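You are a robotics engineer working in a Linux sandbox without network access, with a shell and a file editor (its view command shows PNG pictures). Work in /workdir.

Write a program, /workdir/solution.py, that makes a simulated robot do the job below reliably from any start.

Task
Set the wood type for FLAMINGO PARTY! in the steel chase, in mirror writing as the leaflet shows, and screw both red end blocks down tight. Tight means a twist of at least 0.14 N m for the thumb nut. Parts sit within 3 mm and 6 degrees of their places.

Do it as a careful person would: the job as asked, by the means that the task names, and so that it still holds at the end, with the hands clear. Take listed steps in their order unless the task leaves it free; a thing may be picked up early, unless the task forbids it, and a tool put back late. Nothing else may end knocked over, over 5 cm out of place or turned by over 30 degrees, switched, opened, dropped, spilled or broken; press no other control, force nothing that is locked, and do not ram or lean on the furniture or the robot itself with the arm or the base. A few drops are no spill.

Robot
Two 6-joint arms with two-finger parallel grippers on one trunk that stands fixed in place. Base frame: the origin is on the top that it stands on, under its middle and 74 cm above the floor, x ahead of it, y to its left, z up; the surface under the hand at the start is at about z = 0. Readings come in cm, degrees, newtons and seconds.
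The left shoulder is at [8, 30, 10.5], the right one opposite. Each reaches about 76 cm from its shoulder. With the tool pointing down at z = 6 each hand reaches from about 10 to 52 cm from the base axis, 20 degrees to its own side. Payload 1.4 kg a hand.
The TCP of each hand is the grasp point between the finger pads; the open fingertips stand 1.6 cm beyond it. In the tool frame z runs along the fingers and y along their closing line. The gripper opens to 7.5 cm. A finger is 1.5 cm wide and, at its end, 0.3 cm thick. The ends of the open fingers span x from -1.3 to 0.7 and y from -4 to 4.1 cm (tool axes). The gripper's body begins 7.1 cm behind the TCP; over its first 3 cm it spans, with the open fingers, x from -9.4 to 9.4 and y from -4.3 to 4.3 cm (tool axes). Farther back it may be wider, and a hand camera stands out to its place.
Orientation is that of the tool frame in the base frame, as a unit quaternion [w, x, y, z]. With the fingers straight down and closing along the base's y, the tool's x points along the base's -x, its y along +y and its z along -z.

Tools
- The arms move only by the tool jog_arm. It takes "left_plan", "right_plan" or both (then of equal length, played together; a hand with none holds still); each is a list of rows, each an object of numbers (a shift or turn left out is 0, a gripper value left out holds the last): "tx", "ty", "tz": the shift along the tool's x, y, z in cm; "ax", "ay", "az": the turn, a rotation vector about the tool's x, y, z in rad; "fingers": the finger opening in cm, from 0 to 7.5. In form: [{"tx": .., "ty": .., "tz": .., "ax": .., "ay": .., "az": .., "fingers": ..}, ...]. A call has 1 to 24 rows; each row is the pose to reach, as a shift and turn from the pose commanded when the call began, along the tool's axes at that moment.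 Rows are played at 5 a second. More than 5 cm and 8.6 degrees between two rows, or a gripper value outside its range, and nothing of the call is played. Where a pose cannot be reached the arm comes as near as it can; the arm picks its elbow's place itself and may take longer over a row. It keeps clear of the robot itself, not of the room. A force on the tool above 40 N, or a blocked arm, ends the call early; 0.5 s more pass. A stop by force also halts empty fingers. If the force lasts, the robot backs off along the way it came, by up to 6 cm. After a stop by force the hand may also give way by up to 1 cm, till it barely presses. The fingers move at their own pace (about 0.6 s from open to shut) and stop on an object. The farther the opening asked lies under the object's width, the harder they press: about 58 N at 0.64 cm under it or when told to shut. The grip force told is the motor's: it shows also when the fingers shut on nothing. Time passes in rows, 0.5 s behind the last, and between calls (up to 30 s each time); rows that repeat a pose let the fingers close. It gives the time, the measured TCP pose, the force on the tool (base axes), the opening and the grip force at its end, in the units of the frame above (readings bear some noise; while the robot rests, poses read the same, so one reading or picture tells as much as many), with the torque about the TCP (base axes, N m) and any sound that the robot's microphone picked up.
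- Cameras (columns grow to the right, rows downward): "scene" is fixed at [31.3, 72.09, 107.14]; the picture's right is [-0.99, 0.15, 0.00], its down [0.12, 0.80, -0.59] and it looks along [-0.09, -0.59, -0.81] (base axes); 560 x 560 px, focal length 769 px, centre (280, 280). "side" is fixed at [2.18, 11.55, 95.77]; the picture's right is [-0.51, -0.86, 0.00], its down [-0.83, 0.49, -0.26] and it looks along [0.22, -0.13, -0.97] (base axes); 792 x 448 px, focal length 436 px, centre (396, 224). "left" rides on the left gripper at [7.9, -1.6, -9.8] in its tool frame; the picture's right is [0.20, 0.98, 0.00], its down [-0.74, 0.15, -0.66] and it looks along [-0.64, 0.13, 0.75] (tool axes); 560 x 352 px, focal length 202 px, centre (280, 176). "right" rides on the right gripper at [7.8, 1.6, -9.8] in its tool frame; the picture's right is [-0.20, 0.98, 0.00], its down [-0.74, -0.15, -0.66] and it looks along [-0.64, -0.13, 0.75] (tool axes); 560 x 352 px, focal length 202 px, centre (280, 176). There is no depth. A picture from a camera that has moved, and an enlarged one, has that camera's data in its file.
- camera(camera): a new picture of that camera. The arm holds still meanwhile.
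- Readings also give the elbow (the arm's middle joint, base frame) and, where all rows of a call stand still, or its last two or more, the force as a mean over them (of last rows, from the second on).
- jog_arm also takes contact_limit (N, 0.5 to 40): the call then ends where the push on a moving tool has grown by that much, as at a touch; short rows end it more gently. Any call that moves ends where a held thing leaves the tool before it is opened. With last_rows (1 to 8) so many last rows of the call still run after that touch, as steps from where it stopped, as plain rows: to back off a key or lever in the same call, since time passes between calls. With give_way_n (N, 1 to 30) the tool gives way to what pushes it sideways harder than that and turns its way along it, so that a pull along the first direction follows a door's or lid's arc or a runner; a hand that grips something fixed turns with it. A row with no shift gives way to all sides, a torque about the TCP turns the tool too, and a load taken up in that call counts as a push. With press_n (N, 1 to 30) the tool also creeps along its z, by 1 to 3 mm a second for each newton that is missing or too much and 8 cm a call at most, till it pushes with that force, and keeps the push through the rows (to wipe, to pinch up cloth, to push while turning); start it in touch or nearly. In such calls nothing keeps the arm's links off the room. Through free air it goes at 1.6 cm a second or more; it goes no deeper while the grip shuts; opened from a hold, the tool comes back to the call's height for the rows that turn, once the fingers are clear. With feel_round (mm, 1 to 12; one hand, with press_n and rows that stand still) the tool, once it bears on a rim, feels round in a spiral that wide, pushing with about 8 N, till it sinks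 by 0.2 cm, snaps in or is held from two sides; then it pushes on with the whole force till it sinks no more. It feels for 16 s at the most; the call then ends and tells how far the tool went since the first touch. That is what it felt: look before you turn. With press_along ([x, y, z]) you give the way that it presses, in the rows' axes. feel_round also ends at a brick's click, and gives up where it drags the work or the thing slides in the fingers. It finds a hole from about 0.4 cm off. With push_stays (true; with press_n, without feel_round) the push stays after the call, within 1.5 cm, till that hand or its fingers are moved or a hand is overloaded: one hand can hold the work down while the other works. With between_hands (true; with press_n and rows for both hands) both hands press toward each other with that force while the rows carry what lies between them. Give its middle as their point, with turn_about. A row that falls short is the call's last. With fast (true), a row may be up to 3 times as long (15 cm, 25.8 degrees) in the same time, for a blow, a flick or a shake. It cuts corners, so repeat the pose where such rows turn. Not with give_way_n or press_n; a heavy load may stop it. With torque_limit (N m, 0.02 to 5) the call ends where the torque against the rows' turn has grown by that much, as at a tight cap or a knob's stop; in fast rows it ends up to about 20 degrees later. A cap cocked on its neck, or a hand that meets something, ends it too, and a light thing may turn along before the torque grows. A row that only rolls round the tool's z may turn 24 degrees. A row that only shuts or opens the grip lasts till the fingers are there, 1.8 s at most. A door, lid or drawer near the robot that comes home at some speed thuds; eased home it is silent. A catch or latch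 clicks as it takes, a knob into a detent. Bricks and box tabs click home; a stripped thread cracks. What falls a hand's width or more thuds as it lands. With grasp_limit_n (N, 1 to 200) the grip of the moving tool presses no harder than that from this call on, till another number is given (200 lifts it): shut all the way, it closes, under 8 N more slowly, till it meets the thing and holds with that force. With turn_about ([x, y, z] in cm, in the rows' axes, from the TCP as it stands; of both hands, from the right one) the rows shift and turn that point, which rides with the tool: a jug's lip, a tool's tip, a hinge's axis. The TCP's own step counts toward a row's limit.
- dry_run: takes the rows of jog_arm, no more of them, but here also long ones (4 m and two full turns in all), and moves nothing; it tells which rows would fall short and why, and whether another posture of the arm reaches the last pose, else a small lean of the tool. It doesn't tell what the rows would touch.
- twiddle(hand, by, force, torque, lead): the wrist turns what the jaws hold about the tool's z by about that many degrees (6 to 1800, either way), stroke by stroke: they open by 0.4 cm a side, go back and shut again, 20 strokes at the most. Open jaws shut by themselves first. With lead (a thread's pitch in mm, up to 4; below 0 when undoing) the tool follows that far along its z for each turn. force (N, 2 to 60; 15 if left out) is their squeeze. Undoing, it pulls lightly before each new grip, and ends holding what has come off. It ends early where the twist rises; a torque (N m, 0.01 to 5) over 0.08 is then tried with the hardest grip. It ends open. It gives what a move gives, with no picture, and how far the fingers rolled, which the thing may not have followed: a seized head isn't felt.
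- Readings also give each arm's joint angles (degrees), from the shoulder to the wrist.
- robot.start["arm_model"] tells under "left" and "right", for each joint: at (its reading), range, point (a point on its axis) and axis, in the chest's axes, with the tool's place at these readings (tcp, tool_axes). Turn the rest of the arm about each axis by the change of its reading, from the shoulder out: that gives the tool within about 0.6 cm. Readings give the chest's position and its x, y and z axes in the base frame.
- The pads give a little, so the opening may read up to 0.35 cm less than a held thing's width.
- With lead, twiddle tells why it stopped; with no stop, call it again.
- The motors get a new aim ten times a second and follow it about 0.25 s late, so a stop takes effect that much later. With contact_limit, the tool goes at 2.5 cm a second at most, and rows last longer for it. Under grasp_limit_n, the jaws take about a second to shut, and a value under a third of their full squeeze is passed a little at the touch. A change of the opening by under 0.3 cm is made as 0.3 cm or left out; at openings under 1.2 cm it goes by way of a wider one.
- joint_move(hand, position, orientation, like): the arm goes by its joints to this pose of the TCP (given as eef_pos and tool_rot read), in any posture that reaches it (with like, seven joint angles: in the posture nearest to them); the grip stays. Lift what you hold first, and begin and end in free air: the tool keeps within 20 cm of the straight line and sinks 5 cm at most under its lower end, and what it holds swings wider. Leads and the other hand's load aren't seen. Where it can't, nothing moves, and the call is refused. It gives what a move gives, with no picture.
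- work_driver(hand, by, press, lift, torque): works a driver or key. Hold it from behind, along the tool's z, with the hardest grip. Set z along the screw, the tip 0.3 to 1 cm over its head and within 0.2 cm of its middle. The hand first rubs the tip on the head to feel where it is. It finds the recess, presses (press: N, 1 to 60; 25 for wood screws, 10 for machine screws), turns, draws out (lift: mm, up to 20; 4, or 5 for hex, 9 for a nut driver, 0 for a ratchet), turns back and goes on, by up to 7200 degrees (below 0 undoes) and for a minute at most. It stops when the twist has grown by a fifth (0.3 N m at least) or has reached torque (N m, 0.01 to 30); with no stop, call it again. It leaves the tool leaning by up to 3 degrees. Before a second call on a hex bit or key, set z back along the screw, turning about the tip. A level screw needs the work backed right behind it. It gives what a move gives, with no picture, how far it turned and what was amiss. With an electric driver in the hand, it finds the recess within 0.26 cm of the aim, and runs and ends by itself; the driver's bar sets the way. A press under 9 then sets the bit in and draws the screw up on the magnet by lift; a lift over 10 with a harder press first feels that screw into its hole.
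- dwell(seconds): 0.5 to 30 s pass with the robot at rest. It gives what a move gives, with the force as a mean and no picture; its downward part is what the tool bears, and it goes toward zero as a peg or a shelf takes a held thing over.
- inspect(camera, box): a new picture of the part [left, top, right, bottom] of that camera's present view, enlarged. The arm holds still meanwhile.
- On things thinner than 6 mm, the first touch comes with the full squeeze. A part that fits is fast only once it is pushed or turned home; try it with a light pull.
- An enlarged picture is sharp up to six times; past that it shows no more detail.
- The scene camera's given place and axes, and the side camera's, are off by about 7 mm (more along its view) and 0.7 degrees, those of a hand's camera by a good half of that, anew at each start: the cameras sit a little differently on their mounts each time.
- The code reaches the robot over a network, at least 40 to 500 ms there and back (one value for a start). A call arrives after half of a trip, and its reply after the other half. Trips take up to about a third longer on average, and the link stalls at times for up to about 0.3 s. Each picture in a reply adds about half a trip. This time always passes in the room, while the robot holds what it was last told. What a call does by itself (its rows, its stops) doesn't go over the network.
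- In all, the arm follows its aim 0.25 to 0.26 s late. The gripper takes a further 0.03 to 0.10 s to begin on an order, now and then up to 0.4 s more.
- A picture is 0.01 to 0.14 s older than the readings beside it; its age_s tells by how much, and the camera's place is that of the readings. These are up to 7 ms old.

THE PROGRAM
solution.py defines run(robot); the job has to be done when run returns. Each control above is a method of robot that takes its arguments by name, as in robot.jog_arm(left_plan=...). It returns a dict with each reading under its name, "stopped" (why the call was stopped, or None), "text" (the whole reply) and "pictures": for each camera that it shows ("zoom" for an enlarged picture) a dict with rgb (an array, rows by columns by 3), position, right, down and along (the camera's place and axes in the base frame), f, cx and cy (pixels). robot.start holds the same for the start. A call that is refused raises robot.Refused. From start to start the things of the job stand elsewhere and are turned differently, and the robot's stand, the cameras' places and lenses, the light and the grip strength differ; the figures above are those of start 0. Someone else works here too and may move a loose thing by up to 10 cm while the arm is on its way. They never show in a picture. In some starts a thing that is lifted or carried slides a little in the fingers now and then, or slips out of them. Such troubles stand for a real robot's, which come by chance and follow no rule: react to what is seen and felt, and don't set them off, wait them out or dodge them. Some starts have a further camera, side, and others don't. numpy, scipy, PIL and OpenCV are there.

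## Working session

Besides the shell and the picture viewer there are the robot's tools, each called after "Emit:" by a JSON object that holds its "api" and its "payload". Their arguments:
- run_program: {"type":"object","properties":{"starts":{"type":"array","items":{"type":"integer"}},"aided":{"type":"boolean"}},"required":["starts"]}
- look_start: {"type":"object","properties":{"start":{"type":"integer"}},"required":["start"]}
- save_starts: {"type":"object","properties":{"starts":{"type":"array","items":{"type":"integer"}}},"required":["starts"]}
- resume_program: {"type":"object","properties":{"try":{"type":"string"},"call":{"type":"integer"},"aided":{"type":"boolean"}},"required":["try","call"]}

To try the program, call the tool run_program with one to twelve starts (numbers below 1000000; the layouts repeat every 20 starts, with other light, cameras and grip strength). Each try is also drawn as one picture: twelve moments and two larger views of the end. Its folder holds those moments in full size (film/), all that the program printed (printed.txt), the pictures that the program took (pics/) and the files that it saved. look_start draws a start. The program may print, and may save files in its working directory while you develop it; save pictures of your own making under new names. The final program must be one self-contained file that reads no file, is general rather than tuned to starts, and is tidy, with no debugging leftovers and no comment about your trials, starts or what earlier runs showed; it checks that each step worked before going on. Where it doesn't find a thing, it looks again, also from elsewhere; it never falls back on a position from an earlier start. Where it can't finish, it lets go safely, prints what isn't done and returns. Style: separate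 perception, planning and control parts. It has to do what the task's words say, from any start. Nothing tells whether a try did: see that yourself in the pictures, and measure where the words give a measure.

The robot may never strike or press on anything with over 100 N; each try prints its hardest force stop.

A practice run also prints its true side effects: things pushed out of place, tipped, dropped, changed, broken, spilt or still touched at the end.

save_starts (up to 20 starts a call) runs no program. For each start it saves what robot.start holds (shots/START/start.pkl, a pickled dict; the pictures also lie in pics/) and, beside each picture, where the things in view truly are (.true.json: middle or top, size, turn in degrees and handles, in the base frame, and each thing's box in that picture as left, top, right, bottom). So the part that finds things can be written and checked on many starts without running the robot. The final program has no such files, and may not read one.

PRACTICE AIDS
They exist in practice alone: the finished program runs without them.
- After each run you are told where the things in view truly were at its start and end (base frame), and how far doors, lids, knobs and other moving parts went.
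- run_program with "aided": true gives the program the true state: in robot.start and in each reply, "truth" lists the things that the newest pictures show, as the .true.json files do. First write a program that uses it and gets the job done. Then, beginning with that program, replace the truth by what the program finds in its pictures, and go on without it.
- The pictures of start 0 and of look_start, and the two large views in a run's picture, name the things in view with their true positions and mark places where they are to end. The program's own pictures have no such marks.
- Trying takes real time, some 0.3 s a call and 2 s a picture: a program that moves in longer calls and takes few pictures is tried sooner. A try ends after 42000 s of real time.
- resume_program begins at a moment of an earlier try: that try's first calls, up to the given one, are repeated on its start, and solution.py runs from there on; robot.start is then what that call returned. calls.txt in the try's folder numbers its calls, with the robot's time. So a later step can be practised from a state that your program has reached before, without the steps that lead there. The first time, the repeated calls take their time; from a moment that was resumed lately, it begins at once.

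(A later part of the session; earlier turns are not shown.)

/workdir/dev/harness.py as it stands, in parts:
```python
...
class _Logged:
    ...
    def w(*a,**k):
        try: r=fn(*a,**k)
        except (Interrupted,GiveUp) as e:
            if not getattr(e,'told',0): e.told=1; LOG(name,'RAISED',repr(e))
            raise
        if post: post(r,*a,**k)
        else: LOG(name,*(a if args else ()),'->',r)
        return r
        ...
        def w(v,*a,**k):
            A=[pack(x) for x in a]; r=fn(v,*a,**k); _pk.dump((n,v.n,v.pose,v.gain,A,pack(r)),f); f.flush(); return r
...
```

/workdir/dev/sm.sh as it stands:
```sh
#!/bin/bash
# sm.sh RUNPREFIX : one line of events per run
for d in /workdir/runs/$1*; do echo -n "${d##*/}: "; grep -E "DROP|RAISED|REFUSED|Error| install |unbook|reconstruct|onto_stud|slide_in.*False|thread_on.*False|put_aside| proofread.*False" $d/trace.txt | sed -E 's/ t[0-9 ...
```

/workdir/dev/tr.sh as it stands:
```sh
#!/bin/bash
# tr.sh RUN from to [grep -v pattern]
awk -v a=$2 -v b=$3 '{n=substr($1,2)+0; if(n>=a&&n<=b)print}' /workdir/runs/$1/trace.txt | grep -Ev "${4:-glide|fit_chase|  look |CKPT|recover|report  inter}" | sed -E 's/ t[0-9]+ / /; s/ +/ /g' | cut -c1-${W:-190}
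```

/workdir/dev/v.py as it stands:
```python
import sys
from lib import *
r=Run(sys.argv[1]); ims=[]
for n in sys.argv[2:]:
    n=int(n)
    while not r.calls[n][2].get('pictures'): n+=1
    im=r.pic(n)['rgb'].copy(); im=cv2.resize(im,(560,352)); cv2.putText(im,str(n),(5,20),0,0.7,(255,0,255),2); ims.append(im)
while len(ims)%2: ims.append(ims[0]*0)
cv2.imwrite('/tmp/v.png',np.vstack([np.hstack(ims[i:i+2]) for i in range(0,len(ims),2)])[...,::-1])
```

Emit:
{"api": "run_program", "payload": {"starts": [120,121,123,124,128,130,132,135]}}

```text
start 120: the program ran to its end; ended at 1866 s after 1399 calls; force stops 0; side effects: none; picture: runs/043_start120/film.png
truly, at the start (base frame, cm): type chase middle [26.2, 0.7, 1.7], turned -90.0 degrees; letter block middle [21.7, -21.6, 1.8], turned -90.0 degrees; letter block middle [28.7, -16.0, 1.8], turned -90.0 degrees; letter block middle [35.7, 22.6, 1.8], turned -90.0 degrees; letter block middle [28.7, -21.6, 1.8], turned -90.0 degrees; letter block middle [38.1, 16.8, 1.8], turned 78.0 degrees; letter block middle [28.7, -27.2, 1.8], turned -90.0 degrees; letter block middle [36.6, -21.5, 1.8], turned 28.0 degrees; letter block middle [28.7, 22.6, 1.8], turned -90.0 degrees; flamingo block middle [28.7, 28.2, 1.8], turned -90.0 degrees; letter block middle [21.7, 17.0, 1.8], turned -90.0 degrees; letter block middle [22.6, -33.2, 1.6], turned 127.0 degrees; letter block middle [28.7, 17.0, 1.8], turned -90.0 degrees; letter block middle [21.7, -16.0, 1.8], turned -90.0 degrees; letter block middle [21.7, 28.2, 1.8], turned -90.0 degrees; exclamation block middle [35.7, -16.0, 1.8], turned -90.0 degrees
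truly, at the end (base frame, cm): type chase middle [26.1, 0.7, 1.7], turned -90.0 degrees; letter block middle [28.7, -7.9, 2.2], turned -90.0 degrees; letter block middle [28.8, -6.4, 2.2], turned -90.0 degrees; letter block middle [28.8, -4.6, 2.2], turned -90.0 degrees; letter block middle [28.8, -2.5, 2.2], turned -90.0 degrees; letter block middle [28.8, -0.9, 2.2], turned 90.0 degrees; letter block middle [28.8, 0.6, 2.2], turned -90.0 degrees; letter block middle [28.7, 2.5, 2.2], turned -90.0 degrees; letter block middle [28.8, 4.5, 2.2], turned -90.0 degrees; flamingo block middle [23.4, -7.7, 2.2], turned -90.0 degrees; letter block middle [23.4, -5.8, 2.2], turned -90.0 degrees; letter block middle [23.4, -4.0, 2.2], turned -90.0 degrees; letter block middle [23.4, -2.0, 2.2], turned -90.0 degrees; letter block middle [23.3, -0.2, 2.2], turned -90.0 degrees; letter block middle [23.4, 1.6, 2.2], turned -90.0 degrees; exclamation block middle [23.3, 3.2, 2.2], turned -90.0 degrees
calls 1399 t 1866.1 cpu 171

start 121: the program ran to its end; ended at 1866 s after 1340 calls; force stops 0; side effects: none; picture: runs/043_start121/film.png
truly, at the start (base frame, cm): type chase middle [31.2, 0.7, 1.7], turned -90.0 degrees; letter block middle [26.7, -21.6, 1.8], turned -90.0 degrees; letter block middle [33.7, -16.0, 1.8], turned -90.0 degrees; letter block middle [40.7, 22.6, 1.8], turned -90.0 degrees; letter block middle [33.7, -21.6, 1.8], turned -90.0 degrees; letter block middle [40.7, 17.0, 1.8], turned -90.0 degrees; letter block middle [33.7, -27.2, 1.8], turned -90.0 degrees; letter block middle [40.7, -21.6, 1.8], turned -90.0 degrees; letter block middle [33.7, 22.6, 1.8], turned -90.0 degrees; flamingo block middle [33.7, 28.2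, 1.8], turned -90.0 degrees; letter block middle [26.7, 17.0, 1.8], turned -90.0 degrees; letter block middle [23.4, -33.9, 1.5], turned -122.0 degrees; letter block middle [33.7, 17.0, 1.8], turned -90.0 degrees; letter block middle [26.7, -16.0, 1.8], turned -90.0 degrees; letter block middle [26.7, 28.2, 1.8], turned -90.0 degrees; exclamation block middle [41.5, -16.2, 1.8], turned 86.0 degrees
truly, at the end (base frame, cm): type chase middle [31.1, 0.6, 1.7], turned -90.0 degrees; letter block middle [33.8, -8.0, 2.2], turned -90.0 degrees; letter block middle [33.8, -6.4, 2.2], turned -90.0 degrees; letter block middle [33.8, -4.6, 2.2], turned -90.0 degrees; letter block middle [33.8, -2.6, 2.2], turned -90.0 degrees; letter block middle [33.8, -0.9, 2.2], turned -90.0 degrees; letter block middle [33.8, 0.5, 2.2], turned -90.0 degrees; letter block middle [33.8, 2.4, 2.2], turned -90.0 degrees; letter block middle [33.8, 4.4, 2.2], turned -90.0 degrees; flamingo block middle [28.4, -7.7, 2.2], turned -90.0 degrees; letter block middle [28.4, -5.8, 2.2], turned -90.0 degrees; letter block middle [28.4, -4.0, 2.2], turned -90.0 degrees; letter block middle [28.4, -2.1, 2.2], turned -90.0 degrees; letter block middle [28.4, -0.2, 2.2], turned -90.0 degrees; letter block middle [28.4, 1.6, 2.2], turned -90.0 degrees; exclamation block middle [28.4, 3.2, 2.2], turned -90.0 degrees
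calls 1340 t 1866.1 cpu 202

start 123: the program ran to its end; ended at 2221 s after 1554 calls; force stops 0; side effects: none; picture: runs/043_start123/film.png
truly, at the start (base frame, cm): type chase middle [31.2, 0.7, 1.7], turned -90.0 degrees; letter block middle [26.7, -21.6, 1.8], turned -90.0 degrees; letter block middle [33.7, -16.0, 1.8], turned -90.0 degrees; letter block middle [40.7, 22.6, 1.8], turned -90.0 degrees; letter block middle [33.7, -21.6, 1.8], turned -90.0 degrees; letter block middle [47.9, 10.0, 1.8], turned 25.0 degrees; letter block middle [36.3, -28.4, 1.8], turned -163.0 degrees; letter block middle [40.7, -21.6, 1.8], turned -90.0 degrees; letter block middle [33.7, 22.6, 1.8], turned -90.0 degrees; flamingo block middle [33.7, 28.2, 1.8], turned -90.0 degrees; letter block middle [26.7, 17.0, 1.8], turned -90.0 degrees; letter block middle [22.6, -27.0, 1.8], turned 45.0 degrees; letter block middle [33.7, 17.0, 1.8], turned -90.0 degrees; letter block middle [26.7, -16.0, 1.8], turned -90.0 degrees; letter block middle [26.7, 28.2, 1.8], turned -90.0 degrees; exclamation block middle [40.7, -16.0, 1.8], turned -90.0 degrees
truly, at the end (base frame, cm): type chase middle [31.1, 0.7, 1.7], turned -90.0 degrees; letter block middle [33.8, -7.9, 2.2], turned -90.0 degrees; letter block middle [33.8, -6.4, 2.2], turned -90.0 degrees; letter block middle [28.4, -4.0, 2.2], turned -90.0 degrees; letter block middle [33.8, -2.6, 2.2], turned -90.0 degrees; letter block middle [33.8, -0.9, 2.2], turned 90.0 degrees; letter block middle [33.8, 0.6, 2.2], turned -90.0 degrees; letter block middle [33.8, 2.5, 2.2], turned -90.0 degrees; letter block middle [33.8, 4.4, 2.2], turned -90.0 degrees; flamingo block middle [28.4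, -7.7, 2.2], turned -90.0 degrees; letter block middle [28.4, -5.8, 2.2], turned -90.0 degrees; letter block middle [33.8, -4.6, 2.2], turned -90.0 degrees; letter block middle [28.4, -2.0, 2.2], turned -90.0 degrees; letter block middle [28.4, -0.2, 2.2], turned -90.0 degrees; letter block middle [28.4, 1.6, 2.2], turned -90.0 degrees; exclamation block middle [28.4, 3.2, 2.2], turned -90.0 degrees
calls 1554 t 2221.0 cpu 267

start 124: the program ran to its end; ended at 2814 s after 1588 calls; force stops 0; side effects: none; picture: runs/043_start124/film.png
truly, at the start (base frame, cm): type chase middle [26.8, -4.4, 1.7], turned -90.0 degrees; letter block middle [22.2, -26.7, 1.8], turned -90.0 degrees; letter block middle [29.2, -21.1, 1.8], turned -90.0 degrees; letter block middle [36.4, 17.5, 1.8], turned -90.0 degrees; letter block middle [29.2, -26.7, 1.8], turned -90.0 degrees; letter block middle [36.4, 11.9, 1.8], turned -90.0 degrees; letter block middle [29.2, -32.3, 1.8], turned -90.0 degrees; letter block middle [36.2, -26.7, 1.8], turned -90.0 degrees; letter block middle [29.4, 17.5, 1.8], turned -90.0 degrees; flamingo block middle [29.4, 23.1, 1.8], turned -90.0 degrees; letter block middle [22.4, 11.9, 1.8], turned -90.0 degrees; letter block middle [12.6, -36.8, 1.2], turned 124.0 degrees; letter block middle [29.4, 11.9, 1.8], turned -90.0 degrees; letter block middle [22.2, -21.1, 1.8], turned -90.0 degrees; letter block middle [22.4, 23.1, 1.8], turned -90.0 degrees; exclamation block middle [36.2, -21.1, 1.8], turned -90.0 degrees
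truly, at the end (base frame, cm): type chase middle [26.6, -4.4, 1.7], turned -90.0 degrees; letter block middle [29.3, -13.0, 2.2], turned -90.0 degrees; letter block middle [29.4, -11.5, 2.2], turned -90.0 degrees; letter block middle [29.3, -9.7, 2.2], turned -90.0 degrees; letter block middle [29.3, -7.7, 2.2], turned -90.0 degrees; letter block middle [29.4, -6.0, 2.2], turned -90.0 degrees; letter block middle [29.3, -4.5, 2.2], turned -90.0 degrees; letter block middle [29.3, -2.7, 2.2], turned -90.0 degrees; letter block middle [29.3, -0.7, 2.2], turned -90.0 degrees; flamingo block middle [24.0, -12.8, 2.2], turned -90.0 degrees; letter block middle [23.9, -10.9, 2.2], turned -90.0 degrees; letter block middle [23.9, -9.1, 2.2], turned -90.0 degrees; letter block middle [23.9, -7.1, 2.2], turned -90.0 degrees; letter block middle [23.9, -5.3, 2.2], turned -90.0 degrees; letter block middle [24.0, -3.5, 2.2], turned -90.0 degrees; exclamation block middle [24.0, -1.9, 2.2], turned -90.0 degrees
calls 1588 t 2813.8 cpu 272

start 128: the program ran to its end; ended at 765 s after 582 calls; force stops 0; side effects: none; picture: runs/043_start128/film.png
truly, at the start (base frame, cm): type chase middle [31.2, -4.3, 1.7], turned -90.0 degrees; letter block middle [26.7, -26.6, 1.8], turned -90.0 degrees; letter block middle [33.7, -21.0, 1.8], turned -90.0 degrees; letter block middle [40.7, 17.6, 1.8], turned -90.0 degrees; letter block middle [33.7, -26.6, 1.8], turned -90.0 degrees; letter block middle [40.7, 12.0, 1.8], turned -90.0 degrees; letter block middle [33.7, -32.2, 1.8], turned -90.0 degrees; letter block middle [40.7, -26.6, 1.8], turned -90.0 degrees; letter block middle [33.7, 17.6, 1.8], turned -90.0 degrees; flamingo block middle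 [33.7, 23.2, 1.8], turned -90.0 degrees; letter block middle [26.7, 12.0, 1.8], turned -90.0 degrees; letter block middle [19.9, -35.6, 1.4], turned -90.0 degrees; letter block middle [33.7, 12.0, 1.8], turned -90.0 degrees; letter block middle [26.7, -21.0, 1.8], turned -90.0 degrees; letter block middle [26.7, 23.2, 1.8], turned -90.0 degrees; exclamation block middle [40.7, -21.0, 1.8], turned -90.0 degrees
truly, at the end (base frame, cm): type chase middle [31.1, -4.3, 1.7], turned -90.0 degrees; letter block middle [33.8, -12.9, 2.2], turned -90.0 degrees; letter block middle [33.8, -11.4, 2.2], turned -90.0 degrees; letter block middle [33.8, -9.6, 2.2], turned -90.0 degrees; letter block middle [33.8, -7.6, 2.2], turned -90.0 degrees; letter block middle [33.8, -4.4, 2.2], turned -90.0 degrees; letter block middle [33.8, -2.6, 2.2], turned -90.0 degrees; letter block middle [33.8, -0.6, 2.2], turned -91.0 degrees; flamingo block middle [33.1, -5.4, 4.5], turned -107.0 degrees; letter block middle [26.7, 12.0, 1.8], turned -90.0 degrees; letter block middle [19.8, -35.6, 1.4], turned -90.0 degrees; letter block middle [33.7, 12.0, 1.8], turned -90.0 degrees; letter block middle [26.7, -21.0, 1.8], turned -90.0 degrees; letter block middle [26.7, 23.2, 1.8], turned -90.0 degrees; exclamation block middle [40.7, -21.0, 1.8], turned -90.0 degrees; balloon block middle [23.7, 17.3, 1.8], turned -151.0 degrees
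Stopped: the flamingo can't be found.
Not in place or not tight: flamingo, P, A, R, T, Y, !, balloon, end block, end block, thumb nut, thumb nut
calls 582 t 764.9 cpu 113

start 130: the program ran to its end; ended at 2324 s after 1583 calls; force stops 0; side effects: none; picture: runs/043_start130/film.png
truly, at the start (base frame, cm): type chase middle [31.6, -4.5, 1.7], turned -89.0 degrees; letter block middle [27.3, -26.8, 1.8], turned -89.0 degrees; letter block middle [34.3, -21.2, 1.8], turned -89.0 degrees; letter block middle [40.9, 17.5, 1.8], turned -89.0 degrees; letter block middle [32.2, -26.3, 1.8], turned 101.0 degrees; letter block middle [48.4, 5.1, 1.8], turned 26.0 degrees; letter block middle [34.4, -32.4, 1.8], turned -89.0 degrees; letter block middle [41.3, -26.7, 1.8], turned -89.0 degrees; letter block middle [33.9, 17.4, 1.8], turned -89.0 degrees; flamingo block middle [33.8, 23.0, 1.8], turned -89.0 degrees; letter block middle [26.9, 11.8, 1.8], turned -89.0 degrees; letter block middle [25.8, -34.9, 1.8], turned 9.0 degrees; letter block middle [33.9, 11.8, 1.8], turned -89.0 degrees; letter block middle [27.3, -21.2, 1.8], turned -89.0 degrees; letter block middle [26.8, 23.0, 1.8], turned -89.0 degrees; exclamation block middle [41.3, -21.1, 1.8], turned -89.0 degrees
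truly, at the end (base frame, cm): type chase middle [31.7, -4.5, 1.7], turned -89.0 degrees; letter block middle [34.5, -13.0, 2.2], turned -89.0 degrees; letter block middle [34.5, -11.4, 2.2], turned -89.0 degrees; letter block middle [34.5, -9.7, 2.2], turned -89.0 degrees; letter block middle [34.5, -7.6, 2.2], turned -89.0 degrees; letter block middle [34.5, -6.0, 2.2], turned 91.0 degrees; letter block middle [34.4, -4.5, 2.2], turned -89.0 degrees; letter block middle [34.4, -2.7, 2.2], turned -89.0 degrees; letter block middle [34.3, -0.7, 2.2], turned -89.0 degrees; flamingo block middle [29.2, -12.9, 2.2], turned -89.0 degrees; letter block middle [29.1, -11.0, 2.2], turned -89.0 degrees; letter block middle [29.1, -9.1, 2.2], turned -89.0 degrees; letter block middle [29.0, -7.2, 2.2], turned -89.0 degrees; letter block middle [29.0, -5.4, 2.2], turned -89.0 degrees; letter block middle [29.0, -3.5, 2.2], turned -89.0 degrees; exclamation block middle [29.0, -2.0, 2.2], turned -89.0 degrees
calls 1583 t 2324.0 cpu 322

start 132: the program ran to its end; ended at 1977 s after 1212 calls; force stops 0; side effects: none; picture: runs/043_start132/film.png
truly, at the start (base frame, cm): type chase middle [30.8, -4.3, 1.7], turned -91.0 degrees; letter block middle [26.1, -26.6, 1.8], turned -91.0 degrees; letter block middle [33.1, -21.0, 1.8], turned -91.0 degrees; letter block middle [40.6, 17.5, 1.8], turned -91.0 degrees; letter block middle [33.1, -26.6, 1.8], turned -91.0 degrees; letter block middle [49.3, 4.7, 1.8], turned 153.0 degrees; letter block middle [33.0, -32.2, 1.8], turned -91.0 degrees; letter block middle [40.1, -26.7, 1.8], turned -91.0 degrees; letter block middle [33.6, 17.6, 1.8], turned -91.0 degrees; flamingo block middle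 [33.7, 23.2, 1.8], turned -91.0 degrees; letter block middle [26.5, 12.0, 1.8], turned -91.0 degrees; letter block middle [27.7, -35.3, 1.8], turned -128.0 degrees; letter block middle [33.5, 12.0, 1.8], turned -91.0 degrees; letter block middle [26.1, -21.0, 1.8], turned -91.0 degrees; letter block middle [26.7, 23.2, 1.8], turned -91.0 degrees; exclamation block middle [40.1, -21.1, 1.8], turned -91.0 degrees
truly, at the end (base frame, cm): type chase middle [30.7, -4.3, 1.7], turned -91.0 degrees; letter block middle [33.3, -13.0, 2.2], turned -91.0 degrees; letter block middle [33.3, -11.4, 2.2], turned -91.0 degrees; letter block middle [33.4, -9.6, 2.2], turned -91.0 degrees; letter block middle [33.4, -7.6, 2.2], turned -91.0 degrees; letter block middle [33.4, -6.0, 2.2], turned 89.0 degrees; letter block middle [33.4, -4.5, 2.2], turned -91.0 degrees; letter block middle [33.4, -2.6, 2.2], turned -91.0 degrees; letter block middle [33.5, -0.6, 2.2], turned -91.0 degrees; flamingo block middle [28.0, -12.7, 2.2], turned -91.0 degrees; letter block middle [27.9, -10.8, 2.2], turned -91.0 degrees; letter block middle [28.0, -8.9, 2.2], turned -91.0 degrees; letter block middle [28.0, -7.0, 2.2], turned -91.0 degrees; letter block middle [28.0, -5.2, 2.2], turned -91.0 degrees; letter block middle [28.1, -3.3, 2.2], turned -91.0 degrees; exclamation block middle [28.1, -1.8, 2.2], turned -91.0 degrees
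calls 1212 t 1977.0 cpu 196

start 135: the program ran to its end; ended at 1739 s after 1289 calls; force stops 0; side effects: none; picture: runs/043_start135/film.png
truly, at the start (base frame, cm): type chase middle [26.2, -9.3, 1.7], turned -90.0 degrees; letter block middle [21.7, -31.6, 1.8], turned -90.0 degrees; letter block middle [28.7, -26.0, 1.8], turned -90.0 degrees; letter block middle [35.7, 12.6, 1.8], turned -90.0 degrees; letter block middle [25.9, -30.8, 1.8], turned 178.0 degrees; letter block middle [35.7, 7.0, 1.8], turned -90.0 degrees; letter block middle [28.7, -37.2, 1.8], turned -90.0 degrees; letter block middle [35.7, -31.6, 1.8], turned -90.0 degrees; letter block middle [28.7, 12.6, 1.8], turned -90.0 degrees; flamingo block middle [28.7, 18.2, 1.8], turned -90.0 degrees; letter block middle [21.7, 7.0, 1.8], turned -90.0 degrees; letter block middle [17.4, -43.5, 1.5], turned 149.0 degrees; letter block middle [28.7, 7.0, 1.8], turned -90.0 degrees; letter block middle [21.7, -26.0, 1.8], turned -90.0 degrees; letter block middle [21.7, 18.2, 1.8], turned -90.0 degrees; exclamation block middle [35.7, -26.0, 1.8], turned -90.0 degrees
truly, at the end (base frame, cm): type chase middle [26.0, -9.4, 1.7], turned -90.0 degrees; letter block middle [28.7, -17.9, 2.2], turned -90.0 degrees; letter block middle [28.7, -16.4, 2.2], turned -90.0 degrees; letter block middle [23.3, -14.0, 2.2], turned -90.0 degrees; letter block middle [28.7, -12.6, 2.2], turned -90.0 degrees; letter block middle [28.7, -10.9, 2.2], turned -90.0 degrees; letter block middle [28.7, -9.4, 2.2], turned -90.0 degrees; letter block middle [28.7, -7.6, 2.2], turned -90.0 degrees; letter block middle [28.7, -5.6, 2.2], turned -90.0 degrees; flamingo block middle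 [23.3, -17.7, 2.2], turned -90.0 degrees; letter block middle [23.3, -15.8, 2.2], turned -90.0 degrees; letter block middle [28.7, -14.6, 2.2], turned -90.0 degrees; letter block middle [23.3, -12.1, 2.2], turned -90.0 degrees; letter block middle [23.3, -10.2, 2.2], turned -90.0 degrees; letter block middle [23.3, -8.4, 2.2], turned -90.0 degrees; exclamation block middle [23.3, -6.9, 2.2], turned -90.0 degrees
calls 1289 t 1738.8 cpu 194
```

```bash
cd /workdir/dev; W=170 ./sm.sh 043 | sed 's/arm was stopped: stopped in row [0-9]* [a-z]* hand: held thing left tool; commanded pose is now measured one/SLIP/g; s/#[0-9]* dropped //g; s/#[0-9]* R:[^ ]* \(block? \|nut? \)\?q[0-9.]* t[0-9]* //g; s/#[0-9]* [a-zA-Z! ]* regrasp aside/ra/g; s/ [-0-9.]*,[-0-9.]* / /g' | cut -c1-900
```

```text
043_start120: #55 DROP F ra [F,L] #136 DROP A [A,M,I,N] #273 G regrasp #276 DROP G [G,O] #338 left SLIP ra [fl] #419 DROP P ra [P,A] #542 DROP R ra [R] #636 DROP T ra ra [T,Y,!] #817 DROP balloon [ba,en] #923 DROP end block ra ra [en,th] #1187 DROP thumb nut #1225 fingers didnt shut on thumb nut ra [th] 
043_start121: [F,L] #100 DROP A [A] [M] [I] [N] [G] [O] #360 DROP flamingo aside ra ra [fl] #533 DROP P ra [P,A,R,T] #696 DROP Y ra [Y] #788 DROP ! ra #854 ! needs another grasp [!,ba] #933 DROP end block [en] #1013 DROP end block [en,th] #1198 thumb nut needs another grasp [th] 
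043_start123: #57 DROP F [F] #98 DROP L ra [L] #187 DROP A ra [A] [M] #328 ! was taken for I aside ra #405 DROP I [I,N] #478 DROP G [G] #520 DROP O [O] #583 DROP flamingo ra ra [fl,P,A,R] #773 DROP T [T] #848 DROP Y #894 slide_in False #907 slide_in False #917 slide_in False #930 slide_in False ra [Y] #990 DROP ! ra [!,ba,en,en] #1185 fingers didnt get round thumb nut #1198 DROP thumb nut [th] ra ra [th] 
043_start124: #54 DROP F ra [F] #121 DROP L ra ra [L,A,M,I,N,G,O] #383 DROP flamingo #423 flamingo needs another grasp ra ra [fl] #543 DROP P [P] #668 A regrasp #672 DROP A ra [A] #754 DROP R ra [R,T] #871 DROP Y [Y] #951 DROP ! #999 ! regrasp #1007 something lies where ! was to go aside [!] ra #1072 DROP balloon [ba,en] #1179 DROP end block ra [en,th] #1439 DROP thumb nut [th] 
043_start128: [F] #77 DROP L [L,A,M] #171 DROP I #187 ! was taken for I ra ra #268 right SLIP [I] #308 DROP N [N,G,O] #402 DROP flamingo aside aside #581 GiveUpflamingo cant be found 
043_start130: #58 DROP F ra ra [F] #161 DROP L [L] #205 DROP A ra #273 slide_in False #287 slide_in False #301 slide_in False #315 slide_in False ra #364 slide_in False #378 slide_in False #392 slide_in False #406 slide_in False ra #445 slide_in False #459 slide_in False #473 slide_in False #487 slide_in False ra #532 slide_in False #546 slide_in False ra ra [A,M] #654 ! was taken for I ra [I,N,G,O,fl] #811 DROP P ra [P,A] #921 DROP R [R,T,Y,!] [ba,en,en] #1183 DROP thumb nut [th] #1344 DROP thumb nut #1378 fingers didnt shut on thumb nut #1399 no hand can take thumb nut ra [th] 
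043_start132: [F] #72 L isnt where it was [L] #108 DROP A [A] [M] #212 ! was taken for I #237 DROP I aside [I] #326 DROP N [N,G,O,fl] #434 DROP P ra [P,A,R,T,Y,!] ra [ba,en] #751 DROP end block ra ra ra [en] #920 DROP thumb nut [th,th] 
043_start135: #53 DROP F [F,L,A] #151 DROP M [M] #204 slide_in False [I,N,G,O] #308 DROP flamingo #350 flamingo regrasp #358 left arm was stopped: stopped in row 4 left hand: arm was blocked; commanded pose is now measured one aside [fl] #403 DROP P ra #458 P isnt where it was [P] #491 DROP A ra [A] #575 DROP R [R,T,Y,!,ba] #774 DROP end block [en] #840 end block needs another grasp ra ra ra #961 DROP end block [en] #1016 DROP thumb nut [th,th] 
```

```bash
cd /workdir/dev; W=150 ./tr.sh 043_start128 402 581 'fit_chase|glide|look|grip|recover|CKPT' | head -34; echo; W=170 ./tr.sh 043_start135 350 360 'fit_chase|recover|CKPT' | head -14; python v.py 043_start130 268 280 ; cp /tmp/v.png /tmp/w.png;  python v.py 043_start123 889 900; python - <<'E'
import cv2,numpy as np
cv2.imwrite('/tmp/v.png',np.vstack([cv2.imread('/tmp/w.png'),cv2.imread('/tmp/v.png')]))
E
```

```text
#402 DROP flamingo [-2.98 -0.86 3.56 y-0.3 t1.1]
#403 bring_to_seat RAISED Interrupted('dropped')
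#405 find flamingo [-6.47 -6.33 3.56] -> None
#409 fit_seated -> <F q0.88 [-2.30 -8.47 0.42 y-0.3 t0.5]>
#409 fit_seated -> <L q0.82 [-2.42 -6.86 0.48 y-0.4 t1.3]>
#410 fit_seated -> <A q0.93 [-2.52 -5.04 0.58 y-1.3 t2.5]>
#411 fit_seated -> <M q0.32 [-2.39 -3.07 0.46 y-0.5 t0.3]>
#411 fit_seated -> <I q-1.00 [-2.40 -1.32 0.43 y-0.9 t1.3]>
#412 fit_seated -> <N q0.10 [-2.40 0.06 0.44 y-0.2 t0.5]>
#413 fit_seated -> <G q0.87 [-2.48 1.92 0.52 y-0.2 t1.4]>
#414 fit_seated -> <O q0.83 [-2.45 4.00 0.51 y-0.8 t1.8]>
#420 fit_seated -> <M q0.94 [-2.48 -3.21 0.60 y1.1 t2.1]>
#421 fit_seated -> <I q-0.51 [-2.46 -1.49 0.45 y-0.1 t0.5]>
#422 fit_seated -> <N q-0.81 [-2.39 -0.04 0.43 y0.1 t0.3]>
#426 fit_seated -> <I q-1.00 [-2.37 -1.48 0.41 y0.3 t0.8]>
#426 fit_seated -> <N q-0.58 [-2.38 0.24 0.41 y-0.1 t0.6]>
#429 proofread -> True
#444 reconstruct -> <balloon? q0.92 [-16.12 26.56 0.23 y-70.7 t90.0]>
#445 choose_grasp flamingo [-2.70 -8.38 0.42 y0.0 t0.0] -> (G(left c9.9 d0 o4.0 [-17.91 25.93 1.32 y19.6 t30.0]) <balloon? q0.92 [-16.12 26.56 0.23 y-
#449 identify -> <balloon? q0.92 [-16.09 26.53 0.22 y109.2 t90.0]>
#455 fetch flamingo [-2.70 -8.38 0.42 y0.0 t0.0] -> None
#462 fit_held -> <balloon q0.82 [-12.15 21.71 3.21 y-29.2 t20.0]>
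#466 put_aside [-2.70 -8.38 0.42 y0.0 t0.0] -> None
#470 recognise -> <balloon? q0.97 [-11.88 22.44 0.83 y149.6 t89.8]>
#470 find flamingo [-12.3 21.77 0.14] -> None
#484 reconstruct -> <balloon? q0.95 [-11.88 22.45 0.82 y149.8 t89.7]>
#485 choose_grasp flamingo [-2.70 -8.38 0.42 y0.0 t0.0] -> (G(left c22.3 d0 o4.0 [-10.99 23.98 2.77 y59.8 t25.0]) <balloon? q0.95 [-11.88 22.45 0.82 y
#489 identify -> <balloon? q0.97 [-11.88 22.44 0.84 y-29.8 t89.9]>
#494 fetch flamingo [-2.70 -8.38 0.42 y0.0 t0.0] -> None
#500 fit_held -> <balloon q0.86 [-12.44 21.96 3.65 y-59.4 t19.8]>
#504 put_aside [-2.70 -8.38 0.42 y0.0 t0.0] -> None
#508 recognise -> <balloon q0.94 [-12.49 21.80 -0.00 y-60.4 t0.1]>
#522 recognise -> <flamingo? q0.71 [0.30 -0.03 0.36 y145.6 t2.5]>
#546 recognise -> <M? q-0.26 [-7.21 9.51 1.28 y-116.2 t0.5]>

#350 glide left [1.20 18.03 5.36 y-90.0 t45.0] err [-0.04 -0.05 -0.04] [-0. 0.1 -0.1] F [ 0. 0.5 -0.6] w 2.51
#350 fetch flamingo [-2.70 -8.38 0.42 y0.0 t0.0] -> None
#350 bring_to_seat RAISED Interrupted("the flamingo doesn't go into its place as it is held")
#351 grip left 0 w 2.51 [1.16 17.99 5.32 y-90.1 t45.0]
#352 glide left [1.16 17.99 6.32 y-90.1 t45.0] err [-0.02 0.01 -0.09] [ 0.1 0.1 -0. ] F [-0.4 0.5 -1. ] w 2.51
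#355 glide left [8.35 16.61 5.97 y60.0 t40.0] err [-0.04 -0.11 0.15] [ 0. -0.4 0. ] F [-1.5 0. -0.9] w 2.51
#356 look left V1 [8.38 16.50 6.00 y59.9 t39.6]
#357 fit_held -> <flamingo q0.76 [8.10 15.99 3.57 y150.1 t5.7]>
#358 ! jog_arm stopped in row 4 (left hand): the arm was blocked; the commanded pose is now the measured one {'the left forearm leant on something, up to 13 N': '', 'stop
#358 glide RAISED Interrupted('the left arm was stopped: stopped in row 4 (left hand): the arm was blocked; the commanded pose is now the measured one')
#359 grip left 0 w 2.51 [8.91 16.34 5.19 y59.2 t39.2]
#360 glide left [8.91 16.34 6.19 y59.2 t39.2] err [-0.05 0.02 -0.37] [ 0.1 0.7 -0. ] F [-1.9 0.4 -1. ] w 2.51
```

View /tmp/v.png

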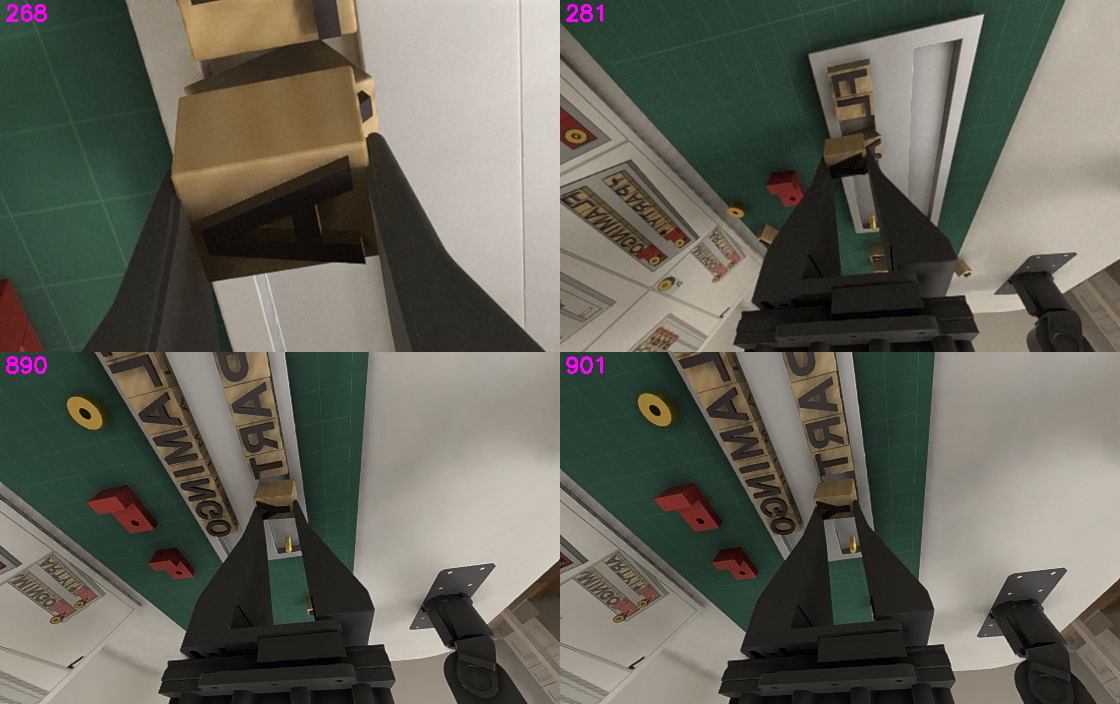

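```bash
cd /workdir/dev; ls; wc -l src/*; cat build.sh; ls /workdir | tail -30
```

```text
base0.py
blocks.pkl
build.sh
cal.pkl
drops.py
e0.py
e1.py
e10.py
e11.py
e2.py
e3.py
e4.py
e5.py
e6.py
e7.py
e8.py
e9.py
ed.py
fake.py
fin.py
final_v1.py
glyphs.pkl
harness.py
lags.pkl
lib.py
mont.py
replay.py
res.sh
slides.py
sm.sh
src
src_bak1
src_bak10
src_bak2
src_bak3
src_bak4
src_bak5
src_bak6
src_bak7
src_bak8
src_bak9
summ.py
t1.py
t10.py
t11.py
t12.py
t13.py
t14.py
t15.py
t16.py
t17.py
t18.py
t19.py
t2.py
t20.py
t21.py
t22.py
t23.py
t24.py
t25.py
t26.py
t27.py
t28.py
t29.py
t3.py
t30.py
t31.py
t32.py
t33.py
t34.py
t35.py
t36.py
t37.py
t38.py
t39.py
t4.py
t40.py
t41.py
t42.py
t43.py
t44.py
t45.py
t46.py
t47.py
t48.py
t49.py
t5.py
t50.py
t51.py
t52.py
t53.py
t54.py
t55.py
t56.py
t57.py
t58.py
t59.py
t6.py
t60.py
t61.py
t62.py
t63.py
t64.py
t65.py
t66.py
t67.py
t68.py
t69.py
t7.py
t70.py
t71.py
t72.py
t73.py
t74.py
t8.py
t9.py
tr.sh
txt.py
v.py
views.pkl
vis0.py
   421 src/p0.py
   735 src/p1.py
   162 src/p2.py
   364 src/p3.py
   307 src/p4.py
   177 src/p5.py
   397 src/p6.py
  2563 total
#!/bin/bash
# build.sh [experiment.py] | build.sh final
cd /workdir/dev
if [ "$1" = final ]; then cat src/p*.py > ../solution.py; else cat src/p*.py harness.py $1 > ../solution.py; fi
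python -m py_compile ../solution.py && wc -l ../solution.py
__pycache__
dev
pics
runs
shots
show_true.py
solution.py
start0
```

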